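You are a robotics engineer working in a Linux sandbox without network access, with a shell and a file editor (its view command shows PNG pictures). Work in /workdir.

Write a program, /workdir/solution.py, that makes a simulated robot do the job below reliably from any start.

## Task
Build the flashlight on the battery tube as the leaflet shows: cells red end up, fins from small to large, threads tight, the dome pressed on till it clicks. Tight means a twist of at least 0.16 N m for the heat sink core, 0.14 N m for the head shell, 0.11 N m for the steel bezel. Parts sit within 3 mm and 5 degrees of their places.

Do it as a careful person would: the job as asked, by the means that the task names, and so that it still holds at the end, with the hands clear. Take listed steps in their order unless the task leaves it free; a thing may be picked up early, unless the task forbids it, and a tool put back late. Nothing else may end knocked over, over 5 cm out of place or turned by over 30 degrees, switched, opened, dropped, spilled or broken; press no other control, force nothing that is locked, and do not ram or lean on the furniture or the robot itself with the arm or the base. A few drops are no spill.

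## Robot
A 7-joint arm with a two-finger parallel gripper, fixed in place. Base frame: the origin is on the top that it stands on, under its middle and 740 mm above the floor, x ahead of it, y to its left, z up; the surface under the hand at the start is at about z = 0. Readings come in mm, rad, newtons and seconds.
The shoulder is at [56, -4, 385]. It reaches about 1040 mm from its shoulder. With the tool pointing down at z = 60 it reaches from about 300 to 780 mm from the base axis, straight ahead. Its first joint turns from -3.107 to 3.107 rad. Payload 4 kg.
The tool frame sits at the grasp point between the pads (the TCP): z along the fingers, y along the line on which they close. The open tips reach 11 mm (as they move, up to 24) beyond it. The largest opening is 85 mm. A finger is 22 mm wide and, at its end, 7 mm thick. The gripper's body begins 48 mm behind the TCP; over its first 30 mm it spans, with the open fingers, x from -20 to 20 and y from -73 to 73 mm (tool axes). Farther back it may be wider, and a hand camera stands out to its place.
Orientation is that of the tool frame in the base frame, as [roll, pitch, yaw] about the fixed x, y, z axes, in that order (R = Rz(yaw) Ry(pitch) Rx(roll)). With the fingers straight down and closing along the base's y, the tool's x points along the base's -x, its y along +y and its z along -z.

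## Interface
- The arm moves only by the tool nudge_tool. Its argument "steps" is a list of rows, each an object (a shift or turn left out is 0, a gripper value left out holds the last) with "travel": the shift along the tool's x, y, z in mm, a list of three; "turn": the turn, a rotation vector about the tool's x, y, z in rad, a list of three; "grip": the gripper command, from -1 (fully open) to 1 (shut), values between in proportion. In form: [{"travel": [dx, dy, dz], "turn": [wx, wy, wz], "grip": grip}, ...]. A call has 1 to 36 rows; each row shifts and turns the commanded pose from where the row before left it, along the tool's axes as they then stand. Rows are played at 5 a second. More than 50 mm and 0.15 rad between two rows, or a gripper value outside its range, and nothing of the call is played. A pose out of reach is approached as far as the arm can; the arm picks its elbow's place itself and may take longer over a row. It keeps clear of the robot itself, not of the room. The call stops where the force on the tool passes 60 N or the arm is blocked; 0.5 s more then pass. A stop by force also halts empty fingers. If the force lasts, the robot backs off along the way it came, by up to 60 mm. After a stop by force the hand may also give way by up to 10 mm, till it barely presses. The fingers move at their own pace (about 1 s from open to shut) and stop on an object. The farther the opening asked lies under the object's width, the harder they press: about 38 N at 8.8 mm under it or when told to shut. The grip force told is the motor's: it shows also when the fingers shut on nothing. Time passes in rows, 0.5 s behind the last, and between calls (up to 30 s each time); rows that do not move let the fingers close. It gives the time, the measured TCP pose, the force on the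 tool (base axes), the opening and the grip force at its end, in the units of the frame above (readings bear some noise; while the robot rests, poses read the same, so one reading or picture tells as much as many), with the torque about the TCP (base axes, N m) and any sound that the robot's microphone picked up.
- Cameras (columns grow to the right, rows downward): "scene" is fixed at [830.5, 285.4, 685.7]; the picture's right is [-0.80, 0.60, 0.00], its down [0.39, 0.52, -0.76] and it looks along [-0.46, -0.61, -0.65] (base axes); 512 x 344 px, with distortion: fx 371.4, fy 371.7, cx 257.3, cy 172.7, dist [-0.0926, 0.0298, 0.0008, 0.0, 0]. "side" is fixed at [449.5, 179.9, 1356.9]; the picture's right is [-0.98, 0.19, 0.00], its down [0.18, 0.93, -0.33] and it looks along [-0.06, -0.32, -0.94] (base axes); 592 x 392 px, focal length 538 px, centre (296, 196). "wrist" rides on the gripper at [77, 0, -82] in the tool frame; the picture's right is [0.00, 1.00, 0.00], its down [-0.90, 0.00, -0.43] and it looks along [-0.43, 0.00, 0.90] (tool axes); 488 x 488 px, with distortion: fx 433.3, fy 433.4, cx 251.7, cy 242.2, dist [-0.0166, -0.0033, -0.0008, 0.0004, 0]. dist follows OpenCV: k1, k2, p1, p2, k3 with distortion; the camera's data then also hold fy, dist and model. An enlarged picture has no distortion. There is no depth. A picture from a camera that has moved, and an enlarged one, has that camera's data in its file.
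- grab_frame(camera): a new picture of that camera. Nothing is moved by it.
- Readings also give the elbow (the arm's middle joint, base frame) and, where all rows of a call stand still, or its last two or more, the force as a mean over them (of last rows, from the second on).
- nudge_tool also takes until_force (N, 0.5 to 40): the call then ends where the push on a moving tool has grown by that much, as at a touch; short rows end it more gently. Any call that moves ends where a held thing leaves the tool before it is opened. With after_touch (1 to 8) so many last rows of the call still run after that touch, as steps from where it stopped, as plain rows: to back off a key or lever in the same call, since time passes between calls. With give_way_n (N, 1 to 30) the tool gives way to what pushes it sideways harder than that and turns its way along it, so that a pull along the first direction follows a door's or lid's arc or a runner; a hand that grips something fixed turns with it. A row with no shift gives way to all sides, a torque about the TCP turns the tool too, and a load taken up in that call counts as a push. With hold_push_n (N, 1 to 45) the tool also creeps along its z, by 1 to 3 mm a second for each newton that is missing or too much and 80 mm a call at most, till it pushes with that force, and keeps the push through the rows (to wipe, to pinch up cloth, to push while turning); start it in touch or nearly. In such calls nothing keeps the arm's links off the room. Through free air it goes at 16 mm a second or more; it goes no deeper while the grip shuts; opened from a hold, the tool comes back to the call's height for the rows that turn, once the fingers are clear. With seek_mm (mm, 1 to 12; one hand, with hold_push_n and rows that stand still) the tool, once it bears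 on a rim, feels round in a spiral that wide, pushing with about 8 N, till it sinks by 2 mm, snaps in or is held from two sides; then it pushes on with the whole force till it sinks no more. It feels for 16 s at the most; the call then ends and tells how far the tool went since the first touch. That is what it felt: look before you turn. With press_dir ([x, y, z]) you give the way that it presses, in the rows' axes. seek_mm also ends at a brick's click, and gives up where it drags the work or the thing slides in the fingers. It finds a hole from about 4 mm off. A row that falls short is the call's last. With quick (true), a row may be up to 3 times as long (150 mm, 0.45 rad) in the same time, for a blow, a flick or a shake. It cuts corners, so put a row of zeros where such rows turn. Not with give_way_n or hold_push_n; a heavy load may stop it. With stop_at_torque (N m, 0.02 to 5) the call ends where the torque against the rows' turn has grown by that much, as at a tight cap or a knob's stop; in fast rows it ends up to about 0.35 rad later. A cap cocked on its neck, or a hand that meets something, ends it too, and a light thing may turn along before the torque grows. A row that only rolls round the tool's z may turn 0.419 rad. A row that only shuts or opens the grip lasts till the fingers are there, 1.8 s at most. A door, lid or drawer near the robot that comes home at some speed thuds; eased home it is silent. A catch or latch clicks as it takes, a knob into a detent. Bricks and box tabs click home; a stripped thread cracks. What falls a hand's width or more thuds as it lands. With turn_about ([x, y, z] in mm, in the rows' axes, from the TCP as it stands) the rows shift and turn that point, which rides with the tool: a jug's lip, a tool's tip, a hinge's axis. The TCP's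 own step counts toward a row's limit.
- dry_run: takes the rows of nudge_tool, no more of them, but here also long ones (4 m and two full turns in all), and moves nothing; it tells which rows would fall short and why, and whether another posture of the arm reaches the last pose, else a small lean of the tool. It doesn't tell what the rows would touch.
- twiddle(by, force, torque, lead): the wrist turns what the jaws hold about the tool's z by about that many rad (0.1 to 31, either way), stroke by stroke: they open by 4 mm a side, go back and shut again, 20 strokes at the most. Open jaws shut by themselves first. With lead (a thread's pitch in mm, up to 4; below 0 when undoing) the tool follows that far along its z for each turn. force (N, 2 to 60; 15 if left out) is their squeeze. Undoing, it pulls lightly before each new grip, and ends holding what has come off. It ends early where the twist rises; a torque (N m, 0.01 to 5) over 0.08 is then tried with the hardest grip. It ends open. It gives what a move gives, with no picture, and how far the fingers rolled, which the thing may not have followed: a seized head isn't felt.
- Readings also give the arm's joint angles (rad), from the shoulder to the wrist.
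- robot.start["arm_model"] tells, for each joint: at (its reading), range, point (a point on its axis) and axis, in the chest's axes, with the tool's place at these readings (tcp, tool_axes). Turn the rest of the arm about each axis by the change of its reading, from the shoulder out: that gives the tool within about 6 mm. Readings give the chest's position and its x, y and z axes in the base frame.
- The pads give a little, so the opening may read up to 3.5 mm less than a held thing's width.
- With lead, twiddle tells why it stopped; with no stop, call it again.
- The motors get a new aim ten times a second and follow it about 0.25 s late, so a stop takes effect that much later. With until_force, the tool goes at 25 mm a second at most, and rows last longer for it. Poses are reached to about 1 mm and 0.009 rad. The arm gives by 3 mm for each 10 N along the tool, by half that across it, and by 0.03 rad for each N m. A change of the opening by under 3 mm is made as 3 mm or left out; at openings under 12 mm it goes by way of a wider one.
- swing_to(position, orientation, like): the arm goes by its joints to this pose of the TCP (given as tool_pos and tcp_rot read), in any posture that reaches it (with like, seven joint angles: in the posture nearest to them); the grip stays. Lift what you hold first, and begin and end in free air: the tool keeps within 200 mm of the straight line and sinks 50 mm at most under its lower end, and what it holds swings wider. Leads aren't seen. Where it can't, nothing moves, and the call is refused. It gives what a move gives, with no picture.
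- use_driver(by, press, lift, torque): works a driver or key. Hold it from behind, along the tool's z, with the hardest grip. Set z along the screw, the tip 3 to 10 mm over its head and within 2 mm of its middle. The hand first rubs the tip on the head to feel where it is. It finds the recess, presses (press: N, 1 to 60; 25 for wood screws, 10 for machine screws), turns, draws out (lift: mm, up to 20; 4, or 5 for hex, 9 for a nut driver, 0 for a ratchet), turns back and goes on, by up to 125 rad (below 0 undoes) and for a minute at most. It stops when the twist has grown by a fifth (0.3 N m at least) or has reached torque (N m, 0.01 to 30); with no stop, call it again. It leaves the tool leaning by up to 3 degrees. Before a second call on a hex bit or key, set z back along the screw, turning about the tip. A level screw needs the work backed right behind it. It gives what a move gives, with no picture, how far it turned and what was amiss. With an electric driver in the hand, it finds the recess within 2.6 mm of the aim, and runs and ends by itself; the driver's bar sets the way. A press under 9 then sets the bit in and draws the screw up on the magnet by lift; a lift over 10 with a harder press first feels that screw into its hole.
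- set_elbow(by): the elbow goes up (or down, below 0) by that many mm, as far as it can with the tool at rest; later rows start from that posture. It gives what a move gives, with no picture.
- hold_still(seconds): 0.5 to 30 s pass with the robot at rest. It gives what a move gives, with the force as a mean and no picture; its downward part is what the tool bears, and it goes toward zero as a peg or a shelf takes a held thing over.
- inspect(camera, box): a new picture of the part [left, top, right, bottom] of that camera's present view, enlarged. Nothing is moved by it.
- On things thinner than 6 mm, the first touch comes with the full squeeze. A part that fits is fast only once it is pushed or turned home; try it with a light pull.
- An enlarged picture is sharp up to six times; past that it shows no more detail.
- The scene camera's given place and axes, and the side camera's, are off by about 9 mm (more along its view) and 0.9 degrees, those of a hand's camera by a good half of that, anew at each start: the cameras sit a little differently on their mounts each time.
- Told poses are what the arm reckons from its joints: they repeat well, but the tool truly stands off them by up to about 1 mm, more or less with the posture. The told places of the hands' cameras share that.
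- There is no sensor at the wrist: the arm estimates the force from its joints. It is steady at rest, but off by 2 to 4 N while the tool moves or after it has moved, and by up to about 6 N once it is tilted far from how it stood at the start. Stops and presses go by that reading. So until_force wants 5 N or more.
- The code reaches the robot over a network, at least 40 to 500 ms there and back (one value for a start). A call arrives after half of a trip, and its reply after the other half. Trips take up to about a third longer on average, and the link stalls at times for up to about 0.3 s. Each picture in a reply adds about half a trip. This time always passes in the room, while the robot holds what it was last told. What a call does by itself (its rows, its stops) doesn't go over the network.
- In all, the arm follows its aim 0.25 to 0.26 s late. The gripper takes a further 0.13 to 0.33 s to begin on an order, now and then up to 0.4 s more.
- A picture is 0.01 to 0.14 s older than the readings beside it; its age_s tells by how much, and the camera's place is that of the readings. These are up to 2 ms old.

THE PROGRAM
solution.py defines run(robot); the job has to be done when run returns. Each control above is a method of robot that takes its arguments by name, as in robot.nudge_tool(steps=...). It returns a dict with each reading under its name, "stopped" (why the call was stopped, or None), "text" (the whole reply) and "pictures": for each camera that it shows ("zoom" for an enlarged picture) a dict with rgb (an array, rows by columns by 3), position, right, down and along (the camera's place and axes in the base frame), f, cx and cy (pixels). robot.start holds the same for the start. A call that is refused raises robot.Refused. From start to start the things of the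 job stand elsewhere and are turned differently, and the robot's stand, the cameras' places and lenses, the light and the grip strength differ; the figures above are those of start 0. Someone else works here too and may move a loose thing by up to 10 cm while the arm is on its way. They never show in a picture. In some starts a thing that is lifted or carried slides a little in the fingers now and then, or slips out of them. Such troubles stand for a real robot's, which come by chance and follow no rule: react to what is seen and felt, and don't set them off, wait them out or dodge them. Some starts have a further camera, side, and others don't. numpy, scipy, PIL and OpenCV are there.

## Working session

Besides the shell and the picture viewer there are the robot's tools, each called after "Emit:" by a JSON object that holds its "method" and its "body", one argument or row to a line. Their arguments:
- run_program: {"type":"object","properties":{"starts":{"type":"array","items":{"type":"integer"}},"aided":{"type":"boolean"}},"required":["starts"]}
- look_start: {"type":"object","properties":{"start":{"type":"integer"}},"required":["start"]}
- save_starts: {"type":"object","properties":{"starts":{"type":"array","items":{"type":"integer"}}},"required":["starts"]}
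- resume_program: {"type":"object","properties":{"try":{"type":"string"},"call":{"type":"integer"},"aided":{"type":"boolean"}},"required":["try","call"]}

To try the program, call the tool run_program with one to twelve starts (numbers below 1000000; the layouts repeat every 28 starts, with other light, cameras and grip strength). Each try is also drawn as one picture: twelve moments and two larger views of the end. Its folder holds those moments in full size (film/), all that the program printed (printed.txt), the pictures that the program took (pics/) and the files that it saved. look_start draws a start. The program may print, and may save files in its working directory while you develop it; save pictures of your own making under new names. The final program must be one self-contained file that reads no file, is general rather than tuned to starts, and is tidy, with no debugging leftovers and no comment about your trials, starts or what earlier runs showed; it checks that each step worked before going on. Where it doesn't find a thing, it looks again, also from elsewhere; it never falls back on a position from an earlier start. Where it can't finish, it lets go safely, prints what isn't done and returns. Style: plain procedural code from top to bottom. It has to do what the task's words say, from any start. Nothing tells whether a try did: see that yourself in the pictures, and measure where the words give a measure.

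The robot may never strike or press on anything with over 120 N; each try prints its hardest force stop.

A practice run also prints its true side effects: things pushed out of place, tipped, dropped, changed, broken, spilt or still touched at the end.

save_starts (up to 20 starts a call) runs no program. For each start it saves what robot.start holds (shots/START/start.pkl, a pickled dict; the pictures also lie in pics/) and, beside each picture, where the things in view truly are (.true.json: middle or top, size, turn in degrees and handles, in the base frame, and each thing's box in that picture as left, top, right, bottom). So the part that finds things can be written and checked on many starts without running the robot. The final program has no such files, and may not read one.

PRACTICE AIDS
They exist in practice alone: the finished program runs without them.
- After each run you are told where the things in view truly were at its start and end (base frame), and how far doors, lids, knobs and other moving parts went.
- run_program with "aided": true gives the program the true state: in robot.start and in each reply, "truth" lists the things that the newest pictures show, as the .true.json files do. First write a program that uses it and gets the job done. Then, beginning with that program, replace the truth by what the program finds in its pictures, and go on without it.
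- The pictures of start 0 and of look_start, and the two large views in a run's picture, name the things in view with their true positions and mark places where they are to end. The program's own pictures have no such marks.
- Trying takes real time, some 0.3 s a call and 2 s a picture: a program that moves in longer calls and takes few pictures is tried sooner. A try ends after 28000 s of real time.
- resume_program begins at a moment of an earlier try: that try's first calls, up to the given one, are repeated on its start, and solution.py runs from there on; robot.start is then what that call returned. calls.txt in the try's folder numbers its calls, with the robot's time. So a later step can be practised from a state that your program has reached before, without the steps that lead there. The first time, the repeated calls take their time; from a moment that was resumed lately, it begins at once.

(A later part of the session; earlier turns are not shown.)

```bash
cd /workdir && cat src/60_grasp.py
```

```text
# ---------------------------------------------------------------- taking hold of a part

def on_stand(item):
    return item.pose[0][2] == STANDS.get(item.name)


def grip_for(item):
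    """The gasket's wall cannot be pinched while the peg of its stand fills it."""
    highest = item.pose[0][2] + item.shape.radius * np.hypot(*item.pose[1][:2])
    return "gasket on stand" if item.name == "gasket" and item.pose[0][2] > 9.5 and highest < 15.5 else item.name


def grasp_pose(item, grasp):
    """The tool pose that has the part's axis between the pads, pitched against the fingers.

    Steep pitches take the part from its side, and on a stand the tips can reach below it. The soft gasket is taken by its wall.
    """
    width, height, _ = GRIPS[grasp.grip]
    origin, axis = item.pose
    hinge = unit(np.cross(UP, axis)) if abs(axis[2]) < 0.9999 else about_z(np.arctan2(origin[1], origin[0])) @ [0, 1, 0]
    rot = np.column_stack([np.cross(hinge, axis), hinge, axis]) @ about_z(grasp.yaw) @ DOWNWARD @ about_y(grasp.pitch)
    if grasp.side is None:
        anchor = np.array([np.clip(-30 * grasp.pitch, -7, 7), wall_offset(grasp.grip), tip_reach(width)])
        if on_stand(item) and item.name != "gasket" and (item.name in SLIDERS or abs(grasp.pitch) > SLANTS[item.name]):
            anchor[0], height = anchor[0] / 2, -1.5
        else:
            height += (11 - abs(anchor[0])) * abs(np.sin(grasp.pitch))
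    else:
        share, sink = grasp.side
        anchor = np.array([0, 0, tip_reach(width) - (sink - 11 * np.cos(grasp.pitch)) / np.sin(grasp.pitch)])
        height = share * item.shape.height
    return origin + height * axis - rot @ anchor, rot


def wall_offset(grip):
    return SHAPES[grip].radius - GRIPS[grip][0] / 2 if grip == "gasket" else 0


def way_out(rot):
    """The steepest direction in which the open fingers come away from a part."""
    return unit(UP - rot[:, 1] * rot[2, 1])


def hindrance(job, maps, points):
    """A cost for how deep and how closely these points come to the things on the bench."""
    return sum(weight * np.clip(0.5 - height_over(job, heights, points).min(), 0, 12) for weight, heights in maps)


def hindrance_maps(job, without=None):
    known = known_heights(job, without)
    return [(3.0, known), (0.5, widened(job, known, 4)), (0.1, widened(job, known, 10)),
            (0.3, job.clutter), (0.05, widened(job, job.clutter, 10)), (0.05, widened(job, 3 * job.clutter, 4))]


def grasp_styles(item, grip):
    """The ways to take a part, as (cost, pitch, side); side is the share of its length and the tips' depth past its axis."""
    styles = [(abs(pitch) * (12 if item.name == "gasket" else 3) + 2 * (abs(pitch) > SLANTS[item.name]), pitch, None)
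              for pitch in np.radians([0, 7, -7, 14, -14, 22, -22, 32, -32, 45, -45])]
    if item.shape.height > 20:
        deep = min(GRIPS[grip][0] / 2 - 2.5, 14.5)
        styles += [(3 * pitch + 2 + 3 * abs(share - 0.6) + 3 * (sink < deep), pitch, (share, sink))
                   for pitch in np.radians([58, 68, 78, 88]) for share in (0.6, 0.45, 0.8) for sink in (deep, 2.8) if sink > 11 * np.cos(pitch)]
    return styles


def plan_grasp(job, item):
    """The best grasp of a part, straight from above wherever that can be done; None if there is none."""
    maps, grip = hindrance_maps(job, item), grip_for(item)
    width, grasps = GRIPS[grip][0], []
    for opening in (width + 18, width + 8):
        points = np.vstack([finger_points(opening), finger_points(width), hand_points(opening)])
        for cost, pitch, side in grasp_styles(item, grip):
            for yaw in np.arange(24) * np.pi / 12:
                grasp = SimpleNamespace(grip=grip, yaw=yaw, pitch=pitch, side=side, opening=opening)
                pos, rot = grasp_pose(item, grasp)
                if rot[2, 2] > -0.45 or abs(rot[2, 1]) > 0.6:
                    continue
                joints = [joints_for(pos + rise * way_out(rot), rot, 0.08) for rise in (0, HOVER)]
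                if joints[0] is None or joints[1] is None:
                    continue
                tried = sum(np.linalg.norm(pos - other) < 6 and abs(rot[:, 1] @ closing) > 0.95 for other, closing in item.misses)
                grasp.cost = (cost + hindrance(job, maps, pos + points @ rot.T) + 3 * abs(rot[2, 1]) + 2 * (1 + rot[2, 2])
                              + 0.1 * abs(joints[0][6]) + 0.6 * (opening < width + 18) + 2.5 * tried)
                grasps.append(grasp)
    return min(grasps, key=lambda grasp: grasp.cost, default=None)


def look_at(job, shape, pose):
    return look(job, middle_of(shape, pose), 2 * np.hypot(shape.radius, shape.height / 2) + 30)


def stack_near(job, pose):
    """The built parts as solids, where they may hide a part in this pose."""
    return [(item.shape, item.pose) for item in job.built] if np.linalg.norm((pose[0] - job.tube)[:2]) < 30 else []


def measure(job, item):
    """Measure a loose part from close by; False if it is no longer there."""
    view = look_at(job, item.shape, item.pose)
    for spread in ([3, 3, 1, 0.04, 0.04, 0.04], [4, 4, 4, 0.2, 0.2, 0.2]):
        fit = fit_pose(item.shape, item.pose, [view], spread, solids=stack_near(job, item.pose), finest=0.3)
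        moved = np.linalg.norm(middle_of(item.shape, fit.pose) - middle_of(item.shape, item.pose))
        trace("measure", item.name, round(fit.edges, 2), round(fit.paint, 2), round(moved, 1))
        if fit.edges > 0.5 and fit.paint > 0.2 and moved < 10:
            if item.views and moved < 4:
                fit = fit_pose(item.shape, fit.pose, [view] + item.views, [1, 1, 1.5, 0.05, 0.05, 0.05], finest=0.3)
                forget_maps(item.views)
            item.pose = settled(item, fit.pose, [view], 0.2)
            return True
    return False


def held_pose(job):
    origin, axis = job.held.in_hand
    return job.pos + job.rot @ origin, job.rot @ axis


def lower(job, lengths, direction=-UP, force=7):
    """Feel forward by rows of these lengths; gives why the move was stopped, if it was."""
    poses = [(job.aim[0] + direction * length, job.aim[1]) for length in np.cumsum(lengths)]
    return follow(job, poses, until_force=force)["stopped"]


def let_go(job):
    """Open the jaws a little and draw them off the part."""
    set_jaws(job, min(job.opening + 12, WIDE_OPEN))
    job.held = None
    shift(job, HOVER * way_out(job.rot), 20)


def close_on(job, item, grasp):
    """From over a measured part, go down round it and shut the jaws; False if that fails."""
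    grasp.yaw = min(np.arange(72) * np.pi / 36,
                    key=lambda yaw: np.abs(grasp_pose(item, SimpleNamespace(**dict(vars(grasp), yaw=yaw)))[1] - job.aim[1]).sum())
    pos, rot = grasp_pose(item, grasp)
    out, (width, _, squeeze) = way_out(rot), GRIPS[grasp.grip]
    item.misses.append((pos, rot[:, 1]))
    follow(job, between(job.aim, (pos + (HOVER - 15) * out, rot)))
    touched = lower(job, [5] * 6 + [3] * 4, -out, 8)
    miss = pos - job.pos
    if not touched and not lower(job, [np.linalg.norm(miss) / 3] * 3, unit(miss), 8):
        set_jaws(job, width - squeeze)
        trace("closed", job.opening, width, job.pos - pos)
        if -min(4.5, squeeze - 0.5) < job.opening - width < 2.5:
            return True
        set_jaws(job, grasp.opening)
    trace("missed", touched, job.pos - pos)
    shift(job, HOVER * out, 20)
    return False


def pick_up(job, item):
    """Try once to take a loose part and lift it; False if it is no longer where it was thought to be."""
    grasp = plan_grasp(job, item)
    if grasp is None:
        return False
    pos, rot = grasp_pose(item, grasp)
    if not travel(job, pos + HOVER * way_out(rot), rot, grasp.opening):
        item.misses.append((pos, rot[:, 1]))
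        return True
    planned = item.pose
    if not measure(job, item):
        return False
    trace("grasp", item.name, item.pose, np.round([grasp.cost, grasp.yaw, grasp.pitch, grasp.opening], 2), grasp.side)
    changed = angle_between(planned[1], item.pose[1]) > 0.15 or np.linalg.norm(planned[0] - item.pose[0]) > 7
    if changed or grip_for(item) != grasp.grip or not close_on(job, item, grasp):
        return True
    note_stand(job, item)
    if grasp.grip == "gasket on stand":
        unseat(job, item)
        return True
    origin, axis = job.rot.T @ (item.pose[0] - job.pos), job.rot.T @ item.pose[1]
    item.in_hand = (np.array([origin[0], wall_offset(grasp.grip), origin[2]]), unit(axis * [1, 0, 1]))
    item.shape, item.views, item.misses, item.gripped, job.held = SHAPES[item.name], [], [], job.opening, item
    strike_off(job, item)
    update_skyline(job)
    lift(job)
    return True


def lift(job):
    """Lift the held part gently, and draw it out from under the robot's base plate where that overhangs it."""
    hull = hull_points(job.held.shape, held_pose(job))
    ahead, behind = (PEDESTAL.max(0) + 8 - hull.min(0))[:2], (PEDESTAL.min(0) - 8 - hull.max(0))[:2]
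    steps = [rise * UP for rise in (2, 5, 10, 16, 24, 36, 50)]
    if ahead.min() > 0 > behind.max():
        aside = min([*np.eye(2, 3) * ahead[:, None], *np.eye(2, 3) * behind[:, None]], key=np.linalg.norm)
        steps = [step for step in steps if step[2] < max(PEDESTAL_GAP - hull[:, 2].max(), 3)]
        steps += [steps[-1] + aside * share for share in (0.3, 0.6, 1)] + [aside + rise * UP for rise in (45, 80, 110)]
    follow(job, [(job.aim[0] + step, job.aim[1]) for step in steps])


def strike_off(job, item):
    job.loose = [other for other in job.loose if other is not item]


def note_stand(job, item):
    """The stand that a part leaves behind is in the way from now on."""
    if on_stand(item):
        job.stands += [item.pose[0] + ring(item.shape.radius - 2, 0, 16), item.pose[0] + ring(item.shape.corners[:, 0].min() or 5, 5.3, 16)]


def unseat(job, item):
    """Shift the gasket onto the peg of its stand, where its wall can be pinched.

    Held across, it gives way and slides out at once, so it is flicked up and pushed along by one finger.
    """
    maps, (start, rot) = hindrance_maps(job, item), job.aim
    points = np.vstack([finger_points(job.opening + 12), hand_points(job.opening)]) @ rot.T + start + 13 * UP
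    way = min((rot[:, 1] * side for side in (1, -1)), key=lambda way: hindrance(job, maps, points + 22 * way))
    stopped = follow(job, [(start + rise * UP + push * way, rot) for rise, push in ((15, 0), (14, 8), (13, 22))])["stopped"]
    trace("whisked", job.pos - start, job.opening, stopped)
    item.pose = (item.pose[0] + 3 * UP + (job.pos - start) * [1, 1, 0], unit(UP + 0.2 * way))
    item.views, item.misses = [], []
    let_go(job)


def still_holding(job):
    return job.opening > job.held.gripped - 2.5


def check_hold(job):
    """Measure how the part sits in the fingers; False if it is not seen there."""
    item = job.held
    view = look_at(job, item.shape, held_pose(job))
    pos, rot = view.tool
    expected, best = (pos + rot @ item.in_hand[0], rot @ item.in_hand[1]), (0, None)
    for spread in ([1, 0.3, 0.6, 0.01, 0.03, 0], [3, 0.5, 3, 0.03, 0.2, 0], [6, 1, 6, 0.06, 0.5, 0]):
        fit = fit_pose(item.shape, expected, [view], spread, rot)
        merit = fit.edges - 0.02 * np.linalg.norm(middle_of(item.shape, fit.pose) - middle_of(item.shape, expected))
        trace("in hand", item.name, rot.T @ (fit.pose[0] - pos) - item.in_hand[0], rot.T @ fit.pose[1], round(fit.edges, 2), round(fit.paint, 2))
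        if merit > best[0] + 0.04:
            best = (merit, fit.pose)
        if best[0] > 0.53:
            break
    if best[0] > 0.4:
        item.in_hand = (rot.T @ (best[1][0] - pos), rot.T @ best[1][1])
    return best[0] > 0.4


def upright_pose(job, place, yaw):
    """The tool pose that stands the held part upright on this place."""
    origin, axis = job.held.in_hand
    rot = about_z(yaw) @ DOWNWARD @ frame_of(-axis).T
    return place - rot @ origin, rot


def plan_placing(job, places):
    """The best of these places for the held part, and the hand's yaw there; None if none is in reach."""
    maps = hindrance_maps(job)
    points = np.vstack([finger_points(job.opening + 12, 8), hand_points(job.opening + 12)])
    options = []
    for extra, place in places:
        for yaw in np.arange(24) * np.pi / 12:
            pos, rot = upright_pose(job, place, yaw)
            joints = [joints_for(pos + rise * UP, rot, 0.1) for rise in (0, HOVER + 20)]
            if joints[0] is not None and joints[1] is not None:
                cost = extra + hindrance(job, maps, pos + points @ rot.T) + 0.1 * np.abs(joints[0] - job.joints).sum() + 0.1 * abs(joints[0][6])
                options.append((cost, place, yaw))
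    return min(options, key=lambda option: option[0])[1:] if options else None


def free_places(job, spots, radius):
    """Those spots that are level and empty and that the hand reaches from straight above, each with a cost."""
    heights, places = np.maximum(known_heights(job), job.clutter), []
    discs = [np.vstack([ring(r, 0, 32) for r in np.arange(reach, 0, -8)]) for reach in (radius, radius + 30)]
    for spot in spots:
        near, wide = (-height_over(job, heights, spot + disc) for disc in discs)
        if np.ptp(near) == 0 and near[0] <= MAT_TOP and all(joints_for(spot + z * UP, DOWNWARD, 0.1) is not None for z in (20, 100)):
            places.append((0.02 * np.ptp(wide) + abs(np.linalg.norm(spot) - 480) / 200, spot + near[0] * UP))
    return sorted(places, key=lambda entry: entry[0])[:40]


def stand_up(job):
    """Stand the held part on a free place, so that it can be taken afresh from straight above."""
    item = job.held
    spots = [bench_point(job, along, forward) for along in range(-300, 361, 30) for forward in range(-60, 241, 30)]
    plan = plan_placing(job, free_places(job, spots, 45))
    if plan is None:
        raise RuntimeError(f"there is no free place for the {item.name}")
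    place, yaw = plan
    if not travel(job, *upright_pose(job, place + 25 * UP, yaw)) or not still_holding(job):
        return
    check_hold(job)
    follow(job, between(job.aim, upright_pose(job, place + 12 * UP, yaw), 10, 0.06), until_force=8)
    lower(job, [2] * 4 + [1] * 12, force=6)
    item.pose = (held_pose(job)[0] * [1, 1, 0] + place[2] * UP, UP)
    trace("stood", item.name, held_pose(job), place)
    let_go(job)
    job.loose.append(item)
    update_skyline(job)


def search(job, name, near):
    """Look for a part that is not where it was: round that place first, then all over the bench."""
    trace("search", name, near)
    if near is not None:
        spots = [near * [1, 1, 0] + about_z(job.heading) @ [along, 0, 0] for along in (-50, 50)]
        views = list(filter(None, (look_from_above(job, spot, 430) for spot in spots)))
        if not take_stock(job, views, [name], lambda point: np.linalg.norm((point - near)[:2]) < 170, fallen=True):
            return
    names = [name] + [item.name for item in job.loose]
    views = survey(job)
    job.loose = []
    map_bench(job, views)
    take_stock(job, views, take_stock(job, views, names), fallen=True)


def fetch(job, name, near):
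    """Get a part of this kind into the fingers, pointing along them; near is where one went missing."""
    for _ in range(20):
        items = [item for item in job.loose if item.name == name]
        if job.held and not still_holding(job):
            job.held, near = None, job.pos
            set_jaws(job, WIDE_OPEN)
        elif job.held and abs(job.held.in_hand[1][0]) < SLANTS[name]:
            return
        elif job.held:
            stand_up(job)
        elif not items or near is not None:
            search(job, name, near)
            update_skyline(job)
            near = None
        else:
            item = max(items, key=lambda item: item.pose[0][2] - 20 * len(item.misses) + 40 * item.pose[1][2])
            if not pick_up(job, item):
                strike_off(job, item)
                near = middle_of(item.shape, item.pose)
                job.mistaken.append((name, near))
    raise RuntimeError(f"the {name} could not be picked up")
```

```bash
cd /workdir && cat src/70_build.py src/80_run.py src/90_dev.py
```

```text
# ---------------------------------------------------------------- building

def line_up(job, place):
    """Bring the held part's underside over the place; the arm misses small moves, so it sinks as it corrects."""
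    for _ in range(4):
        miss = (place - held_pose(job)[0]) * [1, 1, 0]
        if np.linalg.norm(miss) < 0.45:
            break
        shift(job, miss - UP)


def insert(job, name, seat):
    """Lower the held part to where it is let go or screwed on; False if it does not get there."""
    entry, stop = SEATS[name][1], seat[2] + SEATS[name][2] - SEATS[name][0]
    over = seat * [1, 1, 0] + entry * UP
    plan = plan_placing(job, [(0, over + 10 * UP)])
    if not plan or not travel(job, *upright_pose(job, over + 22 * UP, plan[1])) or not still_holding(job) or not check_hold(job):
        return False
    if abs(job.held.in_hand[1][0]) > 1.3 * SLANTS[name]:
        return False
    follow(job, between(job.aim, upright_pose(job, over + 10 * UP, plan[1]), 10, 0.06))
    line_up(job, over)
    trace("lined up", name, held_pose(job)[0] - over, held_pose(job)[1])
    depth = held_pose(job)[0][2] - stop + 2
    slide = max(entry - stop - 9, 0)
    first, count = int(min(depth - slide, held_pose(job)[0][2] - entry + 5)), int(np.ceil(slide / 4))
    stopped = lower(job, [1] * first + [slide / max(count, 1)] * count + [1] * int(round(depth - slide - first)), force=6)
    trace("lowered", name, bool(stopped), held_pose(job)[0] - seat, held_pose(job)[0][2] - stop)
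    if name in SLIDERS and held_pose(job)[0][2] < entry - 4:
        return True
    if stopped and still_holding(job) and held_pose(job)[0][2] > stop + 2:
        heed(job, job.robot.nudge_tool(steps=[{}] * 2, hold_push_n=10, seek_mm=3))
        lose_aim(job)
        trace("sought", held_pose(job)[0] - seat, held_pose(job)[0][2] - stop)
    if still_holding(job) and held_pose(job)[0][2] > stop + 2:
        shift(job, (entry + 20 - held_pose(job)[0][2]) * UP, 5)
        return False
    return True


def screw_tight(job, name):
    """Turn the part down till it is tight; False if the twist never rises."""
    for _ in range(4):
        reply = heed(job, job.robot.twiddle(by=25, force=25, torque=2 * THREADS[name], lead=1.5))
        lose_aim(job)
        trace("twiddle", reply["stopped"], reply.get("fingers rolled"), reply.get("strokes"), job.pos)
        if reply["stopped"]:
            return "torque" in reply["stopped"]
    return False


def press_dome(job, seat):
    """Press on the dome's top with shut fingers, harder and harder; True once it has clicked."""
    top = seat + (SHAPES["dome"].height + tip_reach(0)) * UP
    set_jaws(job, 0)
    follow(job, between(job.aim, (top + 12 * UP, about_z(np.arctan2(*-job.rot[1::-1, 0])) @ DOWNWARD), 20))
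    if lower(job, [1] * 18, force=6):
        for force in (15, 25, 35, 45):
            if not clicked(job):
                heed(job, job.robot.nudge_tool(steps=[{}] * 8, hold_push_n=force))
                trace("press", force, job.pos - top, job.heard)
        if not clicked(job):
            heed(job, job.robot.nudge_tool(steps=[{"travel": [0, 0, 1]}] * 3 + [{}] * 3))
        heed(job, job.robot.nudge_tool(steps=[{"travel": [0, 0, -5]}] * 5))
        lose_aim(job)
    shift(job, 35 * UP, 20)
    set_jaws(job, 60)
    return clicked(job)


def clicked(job):
    return "snap" in job.heard or "click" in job.heard


def find_on_stack(job, name, seat):
    """The pose of a part that is on or over its seat; None if it is seen there from no side."""
    shape, solids = SHAPES[name], stack_near(job, (seat, UP))
    heights = sorted({0, SEATS[name][2] - SEATS[name][0], SEATS[name][1] - seat[2]})
    for attempt in range(3):
        if attempt:
            spin = about_z(2 * attempt - 3) @ about_z(np.arctan2(seat[1], seat[0])) @ DOWNWARD
            travel(job, seat * [1, 1, 0] + (SEATS[name][1] + shape.height + 50) * UP, spin, WIDE_OPEN)
        view = look(job, seat + (heights[-1] * (attempt > 0) + shape.height) / 2 * UP,
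                    2 * np.hypot(shape.radius, shape.height / 2) + 30 + heights[-1] * (attempt > 0) / 2)
        guesses = [(0, [0.7, 0.7, 3, 0.04, 0.04, 0.04])] + [(height, [4, 4, 5, 0.2, 0.2, 0.2]) for height in heights * attempt][:3]
        for height, spread in guesses:
            fit = fit_pose(shape, (seat + height * UP, UP), [view], spread, solids=solids)
            trace("seat", name, fit.pose[0] - seat, fit.pose[1], round(fit.edges, 2), round(fit.paint, 2))
            if fit.edges > 0.45 and fit.paint > 0.15:
                return fit.pose
    return None


def is_seated(pose, seat):
    return np.linalg.norm((pose[0] - seat)[:2]) < 3.5 and pose[0][2] - seat[2] < 3.5 and pose[1][2] > np.cos(0.13)


def fit_part(job, name, seat):
    """Fetch a part and fit it, afresh wherever it goes astray."""
    missing_near = None
    for attempt in range(8):
        fetch(job, name, missing_near)
        missing_near, job.heard = None, ""
        if not insert(job, name, seat):
            if attempt % 2 and still_holding(job):
                stand_up(job)
            continue
        fast = name not in THREADS or still_holding(job) and screw_tight(job, name)
        let_go(job)
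        pose = find_on_stack(job, name, seat)
        if pose is None:
            missing_near = seat
        elif fast and is_seated(pose, seat) and (name != "dome" or press_dome(job, seat)):
            job.built.append(SimpleNamespace(name=name, shape=SHAPES[name], pose=(seat, UP)))
            update_skyline(job)
            return
        else:
            trace("not seated", name, fast)
            job.loose.append(SimpleNamespace(name=name, shape=SHAPES[name], pose=pose, views=[], misses=[]))
    raise RuntimeError(f"the {name} could not be fitted")


def new_job(robot):
    job = SimpleNamespace(robot=robot, camera=as_view(robot.start["pictures"]["wrist"]), mount_error=np.zeros(6),
                          balance=np.zeros(2), held=None, heard="", loose=[], built=[], mistaken=[], stands=[], eye_offsets=[], ground=sheet(np.zeros(2), 0, (10, 10), 2))
    heed(job, robot.start)
    lose_aim(job)
    job.skyline = np.full(job.ground.size[::-1], 280.0)
    return job


def prepare(job):
    shift(job, 90 * UP)
    find_work_place(job)
    calibrate(job)
    if abs(job.plate_yaw - job.heading) < 0.35:
        lay_out(job, job.tube - about_z(job.plate_yaw) @ TUBE_ON_BENCH, job.plate_yaw)
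    job.built.append(SimpleNamespace(name="tube", shape=SHAPES["tube"], pose=(job.tube, UP)))
    views = survey(job)
    map_bench(job, views)
    take_stock(job, views, ORDER)
    update_skyline(job)
    job.pockets = find_pockets(job)


def build(job):
    for index in range(len(job.built) - 1, len(ORDER)):
        checkpoint(job)
        name = ORDER[index]
        seat = job.pockets[index] if name == "cell" else job.tube + SEATS[name][0] * UP
        if name == "spacer":
            seat = seat + 13 * ORDER[:index].count("spacer") * UP
        fit_part(job, name, seat)


def give_up(job, trouble):
    """Put down whatever is in the fingers and say what is left to do."""
    print(f"Not done: {trouble}. Still to fit: {', '.join(ORDER[max(len(job.built) - 1, 0):])}.")
    if job.held:
        try:
            stand_up(job)
        except (RuntimeError, job.robot.Refused):
            pass
    if job.held:
        lower(job, [4] * 100)
        let_go(job)


def run(robot):
    job = new_job(robot)
    try:
        prepare(job)
        build(job)
    except (RuntimeError, robot.Refused) as trouble:
        give_up(job, trouble)
    shift(job, 60 * UP)


import pickle, time, zlib, base64, traceback
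cv2.setNumThreads(1)
np.set_printoptions(precision=2, suppress=True, linewidth=200)
DEV = SimpleNamespace(t=0, calls=0, fits=0, view=None, log=[], pics=[])
STATES = {}
def trace(*a):
    line = ' '.join(' '.join(map(str, (f"[{DEV.calls} {DEV.t:.0f}s]", *a))).replace('array', '').split())
    open('trace.txt', 'a').write(line + '\n')
    if a[0] in ('FAILED', 'DONE'): print(line)
def keep(name, obj): pickle.dump(obj, open(name + '.pkl', 'wb'))
def bare(view): return SimpleNamespace(**{**vars(view), 'maps': {}})
def checkpoint(job):
    state = {k: v for k, v in vars(job).items() if k not in ('robot', 'camera')}
    state['loose'] = [SimpleNamespace(**{**vars(i), 'views': [], 'shape': [n for n in SHAPES if SHAPES[n] is i.shape][0]}) for i in job.loose]
    state['built'] = [SimpleNamespace(**{**vars(i), 'views': [], 'shape': i.name}) for i in job.built]
    open(f'state_{len(job.built) - 1:02d}.bin', 'wb').write(zlib.compress(pickle.dumps((DEV.t, DEV.calls, state))))
    trace('---- checkpoint', len(job.built) - 1, (ORDER + ['end'])[len(job.built) - 1], f'cpu {time.process_time():.0f}')
class Spy:
    def __init__(self, robot): self.r, self.start, self.Refused = robot, robot.start, robot.Refused
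    def __getattr__(self, name):
        def call(**k):
            DEV.calls += 1
            reply = getattr(self.r, name)(**k)
            DEV.t = reply.get('time', DEV.t)
            DEV.log.append(f"{DEV.calls} {name} {({a: (len(b) if a == 'steps' else b) for a, b in k.items() if a not in ('like', 'position', 'orientation')})} | " + ' '.join(f"{n}={reply.get(n)}" for n in ('time', 'tool_pos', 'force', 'ft_torque', 'gripper_width', 'stopped')))
            extra = [l for l in reply['text'].splitlines() if 'sound' in l.lower() or 'heard' in l.lower()]
            if reply.get('stopped') and 'until_force' not in k or extra or 'seek_mm' in k or 'hold_push_n' in k: trace('  !', name, reply.get('stopped'), extra, reply.get('force'), reply['text'][:300] if 'seek_mm' in k else '')
            return reply
        return call
_look, _fit, _survey = look, fit_pose, survey
def look(job, point=None, span=None):
    DEV.view = _look(job, point, span); DEV.view.call = DEV.calls
    return DEV.view
def survey(job):
    views = _survey(job)
    keep(f'survey_{DEV.calls}', (SimpleNamespace(**{k: v for k, v in vars(job).items() if k not in ('robot', 'loose', 'built', 'held')}), [bare(v) for v in views]))
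    return views
def fit_pose(shape, pose, views, spread, frame=np.eye(3), solids=(), finest=0.2):
    fit = _fit(shape, pose, views, spread, frame, solids, finest)
    if finest < 0.8 and views[0] is DEV.view:
        name = [n for n in SHAPES if SHAPES[n] is shape][0]
        keep(f'fit_{DEV.view.call:04d}', (name, bare(views[0]), pose, fit, [([n for n in SHAPES if SHAPES[n] is s][0], p) for s, p in solids]))
    return fit
def run(robot):
    spy = Spy(robot)
    job = new_job(spy) if robot.start['time'] < 1 else None
    try:
        if job is None:
            DEV.t, DEV.calls, state = min((pickle.loads(zlib.decompress(base64.b64decode(s))) for s in STATES.values()),
                                          key=lambda s: np.linalg.norm(s[2]['pos'] - robot.start['tool_pos']))
            job = SimpleNamespace(robot=spy, **state)
            job.camera = as_view(robot.grab_frame(camera='wrist')['pictures']['wrist']); DEV.calls += 1
            for item in job.loose + job.built: item.shape = SHAPES[item.shape]
            heed(job, robot.start)
        else:
            prepare(job)
            trace('stock', [(i.name, round(float(i.merit), 2)) for i in job.loose if i.merit < 0.25], len(job.loose))
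        build(job)
        checkpoint(job); shift(job, 60 * UP); trace('DONE')
    except Exception:
        trace('FAILED', traceback.format_exc()[-400:])
    open('log.txt', 'w').write('\n'.join(DEV.log))
def restore(robot, key=None):
    spy = Spy(robot)
    states = {k: pickle.loads(zlib.decompress(base64.b64decode(s))) for k, s in STATES.items()}
    _, _, state = states[key or list(states)[0]]
    job = SimpleNamespace(robot=spy, **state)
    job.camera = as_view(robot.grab_frame(camera='wrist')['pictures']['wrist']); DEV.scene = robot.grab_frame(camera='scene')['pictures']['scene']
    for item in job.loose + job.built: item.shape = SHAPES[item.shape]; item.misses = []
    heed(job, robot.start); lose_aim(job)
    return job
def snap(job, tag, point, span, camera='scene'):
    p = getattr(DEV, 'scene', None) or job.robot.start['pictures'][camera]; v = as_view(p); c = project(v, point); h = max(span / 2 * pixels_per_mm(v, point), 25)
    rgb = job.robot.inspect(camera=camera, box=[int(c[0] - h), int(c[1] - h), int(c[0] + h), int(c[1] + h)])['pictures']['zoom']['rgb']
    cv2.imwrite(f'x_{tag}.png', rgb[..., ::-1])
def wsnap(job, tag, point, span):
    cv2.imwrite(f'x_{tag}.png', look(job, point, span).rgb[..., ::-1])
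```

```bash
cd /workdir && cat src/30_camera.py src/40_fit.py
```

```text
# ---------------------------------------------------------------- pictures

def as_view(picture):
    """A picture as a pinhole view: eye, axes (right, down, along) and lens matrix."""
    lens = np.array([[picture["f"], 0, picture["cx"]], [0, picture.get("fy", picture["f"]), picture["cy"]], [0, 0, 1]])
    rgb = np.ascontiguousarray(picture["rgb"])
    if picture.get("dist") is not None:
        rgb = cv2.undistort(rgb, lens, np.array(picture["dist"], float))
    left, _, right = np.linalg.svd(np.stack([picture["right"], picture["down"], picture["along"]], 1))
    told = (np.array(picture["position"], float), left @ right)
    return SimpleNamespace(rgb=rgb, lens=lens, told=told, eye=told[0], axes=told[1], tool=None, maps={})


def forget_maps(views):
    for view in views:
        view.maps.clear()


def remount(told, error):
    """A camera's true place and axes, from the told ones and the error of its mount."""
    return told[0] + told[1] @ error[:3], told[1] @ turned(error[3:6])


def project(view, points):
    local = (points - view.eye) @ view.axes @ view.lens.T
    return local[..., :2] / np.maximum(local[..., 2:], 1)


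def ray_to_level(view, pixel, z):
    ray = view.axes @ np.linalg.solve(view.lens, [pixel[0], pixel[1], 1])
    return view.eye + ray * (z - view.eye[2]) / ray[2]


def sheet(centre, yaw, half_size, grain):
    """A level raster round a centre; its matrix takes (column, row, 1) to base x, y."""
    count = (2 * np.array(half_size) / grain).astype(int) + 1
    steps = about_z(yaw)[:2, :2] * grain
    return SimpleNamespace(size=tuple(count.tolist()), grain=grain,
                           matrix=np.column_stack([steps, centre[:2] - steps @ (count - 1) / 2]))


def on_sheet(raster, points):
    return (points[..., :2] - raster.matrix[:, 2]) @ raster.matrix[:, :2] / raster.grain ** 2


def off_sheet(raster, cells):
    return np.asarray(cells, float) @ raster.matrix[:, :2].T + raster.matrix[:, 2]


def flatten(view, image, raster, z):
    """An image of this view, laid out on the raster at height z."""
    plane = np.vstack([raster.matrix, [0, 0, z]]) - np.outer(view.eye, [0, 0, 1])
    return cv2.warpPerspective(image, view.lens @ view.axes.T @ plane, raster.size,
                               flags=cv2.INTER_LINEAR | cv2.WARP_INVERSE_MAP)


def eye_offset(job):
    """The camera's told place lies off the told TCP by a steady shift in the base frame."""
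    return np.median(job.eye_offsets, 0)


def look(job, point=None, span=None):
    """A wrist picture, enlarged to show span mm round the point if one is given."""
    size = job.camera.rgb.shape[0]
    middle, half = np.full(2, size / 2), size / 2 - 1
    if point is not None:
        eye, axes = remount((job.pos + job.rot @ CAMERA_PLACE, job.rot @ CAMERA_AXES), job.mount_error)
        local = job.camera.lens @ axes.T @ (point - eye)
        half = np.clip(span / 2 * job.camera.lens[0, 0] / local[2], size / 12, half)
        middle = np.clip(local[:2] / local[2], half, size - half)
    left, top, side = int(middle[0] - half), int(middle[1] - half), int(2 * half)
    view = as_view(job.robot.inspect(camera="wrist", box=[left, top, left + side, top + side])["pictures"]["zoom"])
    rot = view.told[1] @ CAMERA_AXES.T
    job.eye_offsets.append(view.told[0] - rot @ CAMERA_PLACE - job.pos)
    view.eye, view.axes = remount(view.told, job.mount_error)
    view.eye = view.eye - eye_offset(job)
    view.tool = (view.told[0] - eye_offset(job) - rot @ CAMERA_PLACE, rot)
    view.opening, view.balance = job.opening, job.balance
    return view


def camera_pose(job, point, distance, rot):
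    """The tool pose with this rotation whose camera looks at the point from that far."""
    return point - rot @ (CAMERA_PLACE + distance * CAMERA_AXES[:, 2]), rot


def clear_of_base(job, pos, rot):
    return all(np.linalg.norm((p - SHOULDER)[:2]) > 185 for p in (pos, pos + rot @ CAMERA_PLACE))


def viewpoints(job, point, distance, slants=(0, 0.17, 0.32, 0.47, 0.62, 0.8)):
    """Poses that look at the point, the steepest and nearest first."""
    straight_down = DOWNWARD @ about_y(-np.arcsin(CAMERA_AXES[0, 2]))
    for slant in slants:
        choices = []
        for bearing in np.arange(0, 6.28, np.pi / 6) if slant else [0]:
            for spin in np.arange(0, 6.28, np.pi / 6):
                pose = camera_pose(job, point, distance, about_z(bearing) @ about_y(slant) @ about_z(spin) @ straight_down)
                joints = joints_for(*pose, 0.12)
                if joints is not None and clear_of_base(job, *pose) and headroom(job, [pose]) > 20:
                    choices.append((np.abs(joints - job.joints).sum() + 0.5 * abs(joints[6]), pose))
        yield from (pose for _, pose in sorted(choices, key=lambda choice: choice[0])[:2])


def look_from_above(job, point, distance, span=None, **options):
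    for pose in viewpoints(job, point, distance, **options):
        if travel(job, *pose, WIDE_OPEN):
            return look(job, point if span else None, span)
    return None


# ---------------------------------------------------------------- measuring a part in pictures

def make_shape(outline, clear):
    """Sample points of a solid of revolution: on its edges, on its painted faces, and its section."""
    corners = np.array([corner[:2] for corner in outline], float)
    shape = SimpleNamespace(radius=corners[:, 0].max(), height=corners[:, 1].max(), corners=corners, flanks=[], paints=[])
    shape.section = np.zeros((int(shape.height * 5) + 8, int(shape.radius * 5) + 5), np.uint8)
    cv2.fillPoly(shape.section, [(corners * 5 + [0, 3]).round().astype(np.int32)], int(not clear))
    shape.section = cv2.erode(shape.section, np.ones((3, 3)))
    sides = np.roll(corners, -1, 0) - corners
    normals = sides[:, ::-1] * [1, -1] / np.linalg.norm(sides, axis=1, keepdims=True)
    edges, faces = [], [np.zeros((0, 3))]
    for index, (r, h, paint) in enumerate(outline):
        if r > 0:
            edges += [(*point, *normals[index - 1], *normals[index], "~" not in paint) for point in ring(r, h, int(24 + 2 * r))]
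        length = np.linalg.norm(sides[index])
        rungs = corners[index] + np.outer((np.arange(int(length / 2) + 1) + 0.5) / (int(length / 2) + 1), sides[index])
        if normals[index, 0] > 0.3 and length > 1.9:
            shape.flanks += [(*rung, *normals[index]) for rung in rungs]
        for rung in rungs[len(rungs) // 4 % 2::2] if paint.strip("~") else []:
            faces.append(ring(*rung, int(6 + rung[0] * min(length, 4) / 4)))
            shape.paints += [paint.strip("~")] * len(faces[-1])
    shape.edges, shape.faces = np.array(edges), np.vstack(faces)
    shape.flanks, shape.paints = np.array(shape.flanks), np.array(shape.paints, str)
    return shape


def ring(r, h, count):
    angles = np.arange(count) * 2 * np.pi / count + h
    return np.stack([r * np.cos(angles), r * np.sin(angles), np.full(count, float(h))], 1)


SHAPES = {name: make_shape(outline, "lens" in name) for name, outline in OUTLINES.items()}


def hull_points(shape, pose):
    local = np.vstack([ring(r, h, 12) for r, h in shape.corners])
    return pose[0] + local @ frame_of(pose[1]).T


def hidden_by(shape, pose, points, eye):
    """Which points this solid hides from the eye."""
    frame = frame_of(pose[1])
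    local, eye = ((points - pose[0]) @ frame).astype(np.float32), (eye - pose[0]) @ frame
    rays = (eye - local) / np.linalg.norm(eye - local, axis=1, keepdims=True)
    near = np.maximum(np.linalg.norm(local - [0, 0, shape.height / 2], axis=1) - np.hypot(shape.radius, shape.height / 2), 0)
    steps = near[:, None] + np.arange(0.7, np.hypot(2 * shape.radius, shape.height), 0.8)
    x, y, z = (local[:, i, None] + steps * rays[:, i, None] for i in range(3))
    return cv2.remap(shape.section, (np.hypot(x, y) * 5).astype(np.float32), (z * 5 + 3).astype(np.float32), cv2.INTER_NEAREST).any(1)


def finger_mask(view):
    if "fingers" not in view.maps:
        mask = view.maps["fingers"] = np.zeros(view.rgb.shape[:2], np.uint8)
        half, tip = view.opening / 2, tip_reach(view.opening)
        for side in (1, -1):
            corners = np.array([(x * a, side * (half + y), tip + z) for a in (1, -1) for x, y, z in
                                ((13, -1.5, 2), (13, 9, 2), (13, 16, -9), (16, -1.5, -45), (20, 36, -55))])
            pixels = project(view, view.tool[0] + corners @ view.tool[1].T)
            cv2.fillConvexPoly(mask, cv2.convexHull(pixels.round().astype(np.int32)), 1)
    return view.maps["fingers"]


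def in_sight(view, points, solids):
    """Which points lie in the picture, hidden neither by the fingers nor by the solids."""
    pixels = project(view, points)
    seen = ((pixels > 3) & (pixels < view.rgb.shape[0] - 4)).all(1)
    if view.tool:
        column, row = np.clip(pixels, 0, view.rgb.shape[0] - 1).astype(int).T
        seen &= (finger_mask(view)[row, column] == 0) | (np.abs((points - view.tool[0]) @ view.tool[1][:, 1]) < view.opening / 2 - 1)
    for shape, pose in solids:
        if seen.any():
            seen[seen] = ~hidden_by(shape, pose, points[seen], view.eye)
    return seen


def contour(view, shape, pose, solids):
    """The visible edge and silhouette points of a part, with their tangents."""
    frame = frame_of(pose[1])
    eye = (view.eye - pose[0]) @ frame
    corners, normals, sharp = shape.edges[:, :3], shape.edges[:, 3:7], shape.edges[:, 7] > 0
    outward = corners * [1, 1, 0] / np.hypot(*corners.T[:2])[:, None]
    facing = normals[:, ::2] * ((eye - corners) * outward).sum(1)[:, None] + normals[:, 1::2] * (eye - corners)[:, 2:]
    shows = (facing.max(1) > 0) & (sharp | (facing.min(1) < 0))
    points, tangents = [corners[shows]], [np.cross(UP, outward[shows])]
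    r, h, normal_r, normal_h = shape.flanks.T
    cosine = (normal_r * r - normal_h * (eye[2] - h)) / (normal_r * np.hypot(*eye[:2]) + 1e-9)
    for side in (1, -1):
        angle = np.arctan2(eye[1], eye[0]) + side * np.arccos(np.clip(cosine, -1, 1))
        points.append(np.stack([r * np.cos(angle), r * np.sin(angle), h], 1)[np.abs(cosine) < 1])
        tangents.append(np.stack([-normal_h * np.cos(angle), -normal_h * np.sin(angle), normal_r], 1)[np.abs(cosine) < 1])
    points, tangents = pose[0] + np.vstack(points) @ frame.T, np.vstack(tangents) @ frame.T
    seen = in_sight(view, points, [(shape, pose), *solids])
    return points[seen], tangents[seen]


def colours(view):
    """The three colour values that PAINTS speaks of, as three images."""
    if "colours" not in view.maps:
        red, green, blue = np.moveaxis(np.log(cv2.GaussianBlur(view.rgb.astype(np.float32), (0, 0), 0.7) + 6), -1, 0)
        values = np.float32([red - green - view.balance[0], blue - green - view.balance[1], (red + green + blue) / 3])
        samples = values[:, ::4, ::4].reshape(3, -1).T
        bench = np.concatenate([samples[((samples > PAINTS[name][0]) & (samples < PAINTS[name][1]))[:, :2].all(1), 2] + darker
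                                for name, darker in (("wood", 0), ("mat", 0.28))])
        values[2] -= np.percentile(bench, 65) if len(bench) > 700 else np.log(175)
        view.maps["colours"] = values
    return view.maps["colours"]


def paint_map(view, paint, window=np.s_[:, :]):
    """How well each pixel in the window matches a paint, from 0 to 1."""
    inside = [np.minimum(values[window] - low, high - values[window]) / softness
              for values, low, high, softness in zip(colours(view), *PAINTS[paint], (0.08, 0.08, 0.25))]
    return np.clip(np.min(inside, 0) + 0.5, 0, 1)


def edge_field(rgb):
    """Thin edges as vectors at twice the angle of their normal, at most 1 long."""
    smooth = cv2.GaussianBlur(np.sqrt(rgb.astype(np.float32) + 4), (0, 0), 1.0)
    gx, gy = cv2.Sobel(smooth, -1, 1, 0), cv2.Sobel(smooth, -1, 0, 1)
    field = np.dstack([(gx * gx - gy * gy).sum(-1), 2 * (gx * gy).sum(-1)])
    power = np.hypot(field[..., 0], field[..., 1]) + 1e-9
    angle = np.arctan2(field[..., 1], field[..., 0]) / 2
    y, x = np.indices(power.shape, np.float32)
    ridge = np.ones(power.shape, bool)
    for side in (1, -1):
        ridge &= power >= cv2.remap(power, x + side * np.cos(angle), y + side * np.sin(angle), cv2.INTER_LINEAR)
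    strength = np.sqrt(power)
    noise = max(np.percentile(strength, 35), 0.12)
    return field * (ridge * np.clip((strength / noise - 2) / 4, 0, 1) / power)[..., None].astype(np.float32)


def edge_map(view, blur, window=np.s_[:, :]):
    if "edges" not in view.maps:
        view.maps["edges"] = edge_field(view.rgb)
    return cv2.GaussianBlur(view.maps["edges"][window], (0, 0), blur) * np.float32(2.4 * blur)


def pixels_per_mm(view, point):
    return view.lens[0, 0] / max((point - view.eye) @ view.axes[:, 2], 1)


def pixel_motion(view, points, pivot, moves):
    """The pixels of points and how each of the six moves (a shift and a turn about the pivot) displaces them."""
    pixels = project(view, points)
    shifted = points[None] + 0.01 * (moves[:, None, :3] + np.cross(moves[:, None, 3:], points - pivot))
    return pixels.astype(np.float32), ((project(view, shifted) - pixels) * 100).astype(np.float32)


def probes_for(view, shape, pose, solids, pivot, moves, blur_mm):
    """The edge and paint probes of one view, and what its edges tell about the six moves."""
    blur = max(blur_mm * pixels_per_mm(view, pivot), 0.8)
    points, tangents = contour(view, shape, pose, solids)
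    if len(points) < 12:
        return [], np.zeros((6, 6))
    pixels, motion = pixel_motion(view, points, pivot, moves)
    corner = np.float32(np.maximum(pixels.min(0) - 9 * blur - 5, 0).round())
    (left, top), (right, bottom) = corner.astype(int), (pixels.max(0) + 9 * blur + 5).astype(int)
    window = np.s_[top:bottom, left:right]
    along = project(view, points + 0.01 * tangents) - project(view, points)
    normal = np.arctan2(along[:, 1], along[:, 0]) + np.pi / 2
    probes = [(edge_map(view, blur, window), pixels - corner, motion, np.float32([np.cos(2 * normal), np.sin(2 * normal)]).T)]
    across = (motion * np.stack([np.cos(normal), np.sin(normal)], 1)).sum(-1) / blur
    faces = pose[0] + shape.faces @ frame_of(pose[1]).T
    seen = in_sight(view, faces, [(shape, pose), *solids])
    for paint in sorted(set(shape.paints[seen])):
        pixels, motion = pixel_motion(view, faces[seen & (shape.paints == paint)], pivot, moves)
        image = cv2.GaussianBlur(paint_map(view, paint, window), (0, 0), blur if blur_mm > 0.5 else 0.3)
        probes.append((image, pixels - corner, motion, None))
    return probes, across @ across.T / len(points)


def rate(probes, trials):
    """For each trial move the mean match of the edges and of the paint."""
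    sums, counts = np.zeros((2, len(trials))), np.zeros((2, 1))
    for image, pixels, motion, normals in probes:
        spots = pixels + (trials.astype(np.float32) @ motion.reshape(6, -1)).reshape(len(trials), -1, 2)
        values = cv2.remap(image, spots, None, cv2.INTER_LINEAR)
        if normals is not None:
            x, y = values[..., 0], values[..., 1]
            values = np.tanh(1.5 * np.maximum(2 * (x * normals[:, 0] + y * normals[:, 1]) - np.sqrt(x * x + y * y), 0))
        sums[int(normals is None)] += values.sum(1)
        counts[int(normals is None)] += len(pixels)
    return np.where(counts > 0, sums / np.maximum(counts, 1), sums[0] / max(counts[0, 0], 1))


def fit_pose(shape, pose, views, spread, frame=np.eye(3), solids=(), finest=0.2):
    """Fit a part to the pictures from a pose that is good to about spread (three shifts and turns in frame).

    Gives the pose and how well its edges and its paint match, each from 0 to 1.
    """
    random = np.random.default_rng(0)
    spread, drift = np.array(spread, float), np.zeros(6)
    blur_mm = max(0.6 * max(np.median(spread[:3]), np.median(spread[3:]) * shape.radius / 2), 2 * finest)
    first = True
    while True:
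        pivot = pose[0] + pose[1] * shape.height * 0.7
        moves = np.kron(np.eye(2), frame.T) * spread[:, None]
        moves[:, 3:] -= np.outer(moves[:, 3:] @ pose[1], pose[1])
        looks = [probes_for(view, shape, pose, solids, pivot, moves, blur_mm) for view in views]
        probes = [probe for found, _ in looks for probe in found]
        if not probes:
            return SimpleNamespace(pose=pose, edges=0.0, paint=0.0)
        whiten = np.linalg.cholesky(np.linalg.inv(sum(known for _, known in looks) / len(looks) * 2 + np.eye(6)))
        best = np.zeros(6)
        for count, size in ((120, 2.0), (40, 1.0), (30, 0.6), (30, 0.3)) if first else ((30, 1.0), (30, 0.6), (30, 0.35), (30, 0.2)):
            noise = random.standard_normal((count, 6)) @ whiten.T * size
            trials = best + np.vstack([noise, -noise])
            edges, paint = rate(probes, trials)
            merit = edges + min(0.5, blur_mm ** 2) * paint - 0.004 * ((drift + trials) ** 2).sum(1)
            best = trials[np.argsort(-merit)[:3 if count > 50 else 10]].mean(0)
        drift, first = drift + best, False
        step = best @ moves
        pose = (pivot + step[:3] + turned(step[3:]) @ (pose[0] - pivot), turned(step[3:]) @ pose[1])
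        if blur_mm <= finest:
            edges, paint = rate(probes, best[None])[:, 0]
            return SimpleNamespace(pose=pose, edges=edges, paint=paint)
        blur_mm = max(blur_mm / 1.7, finest)
```

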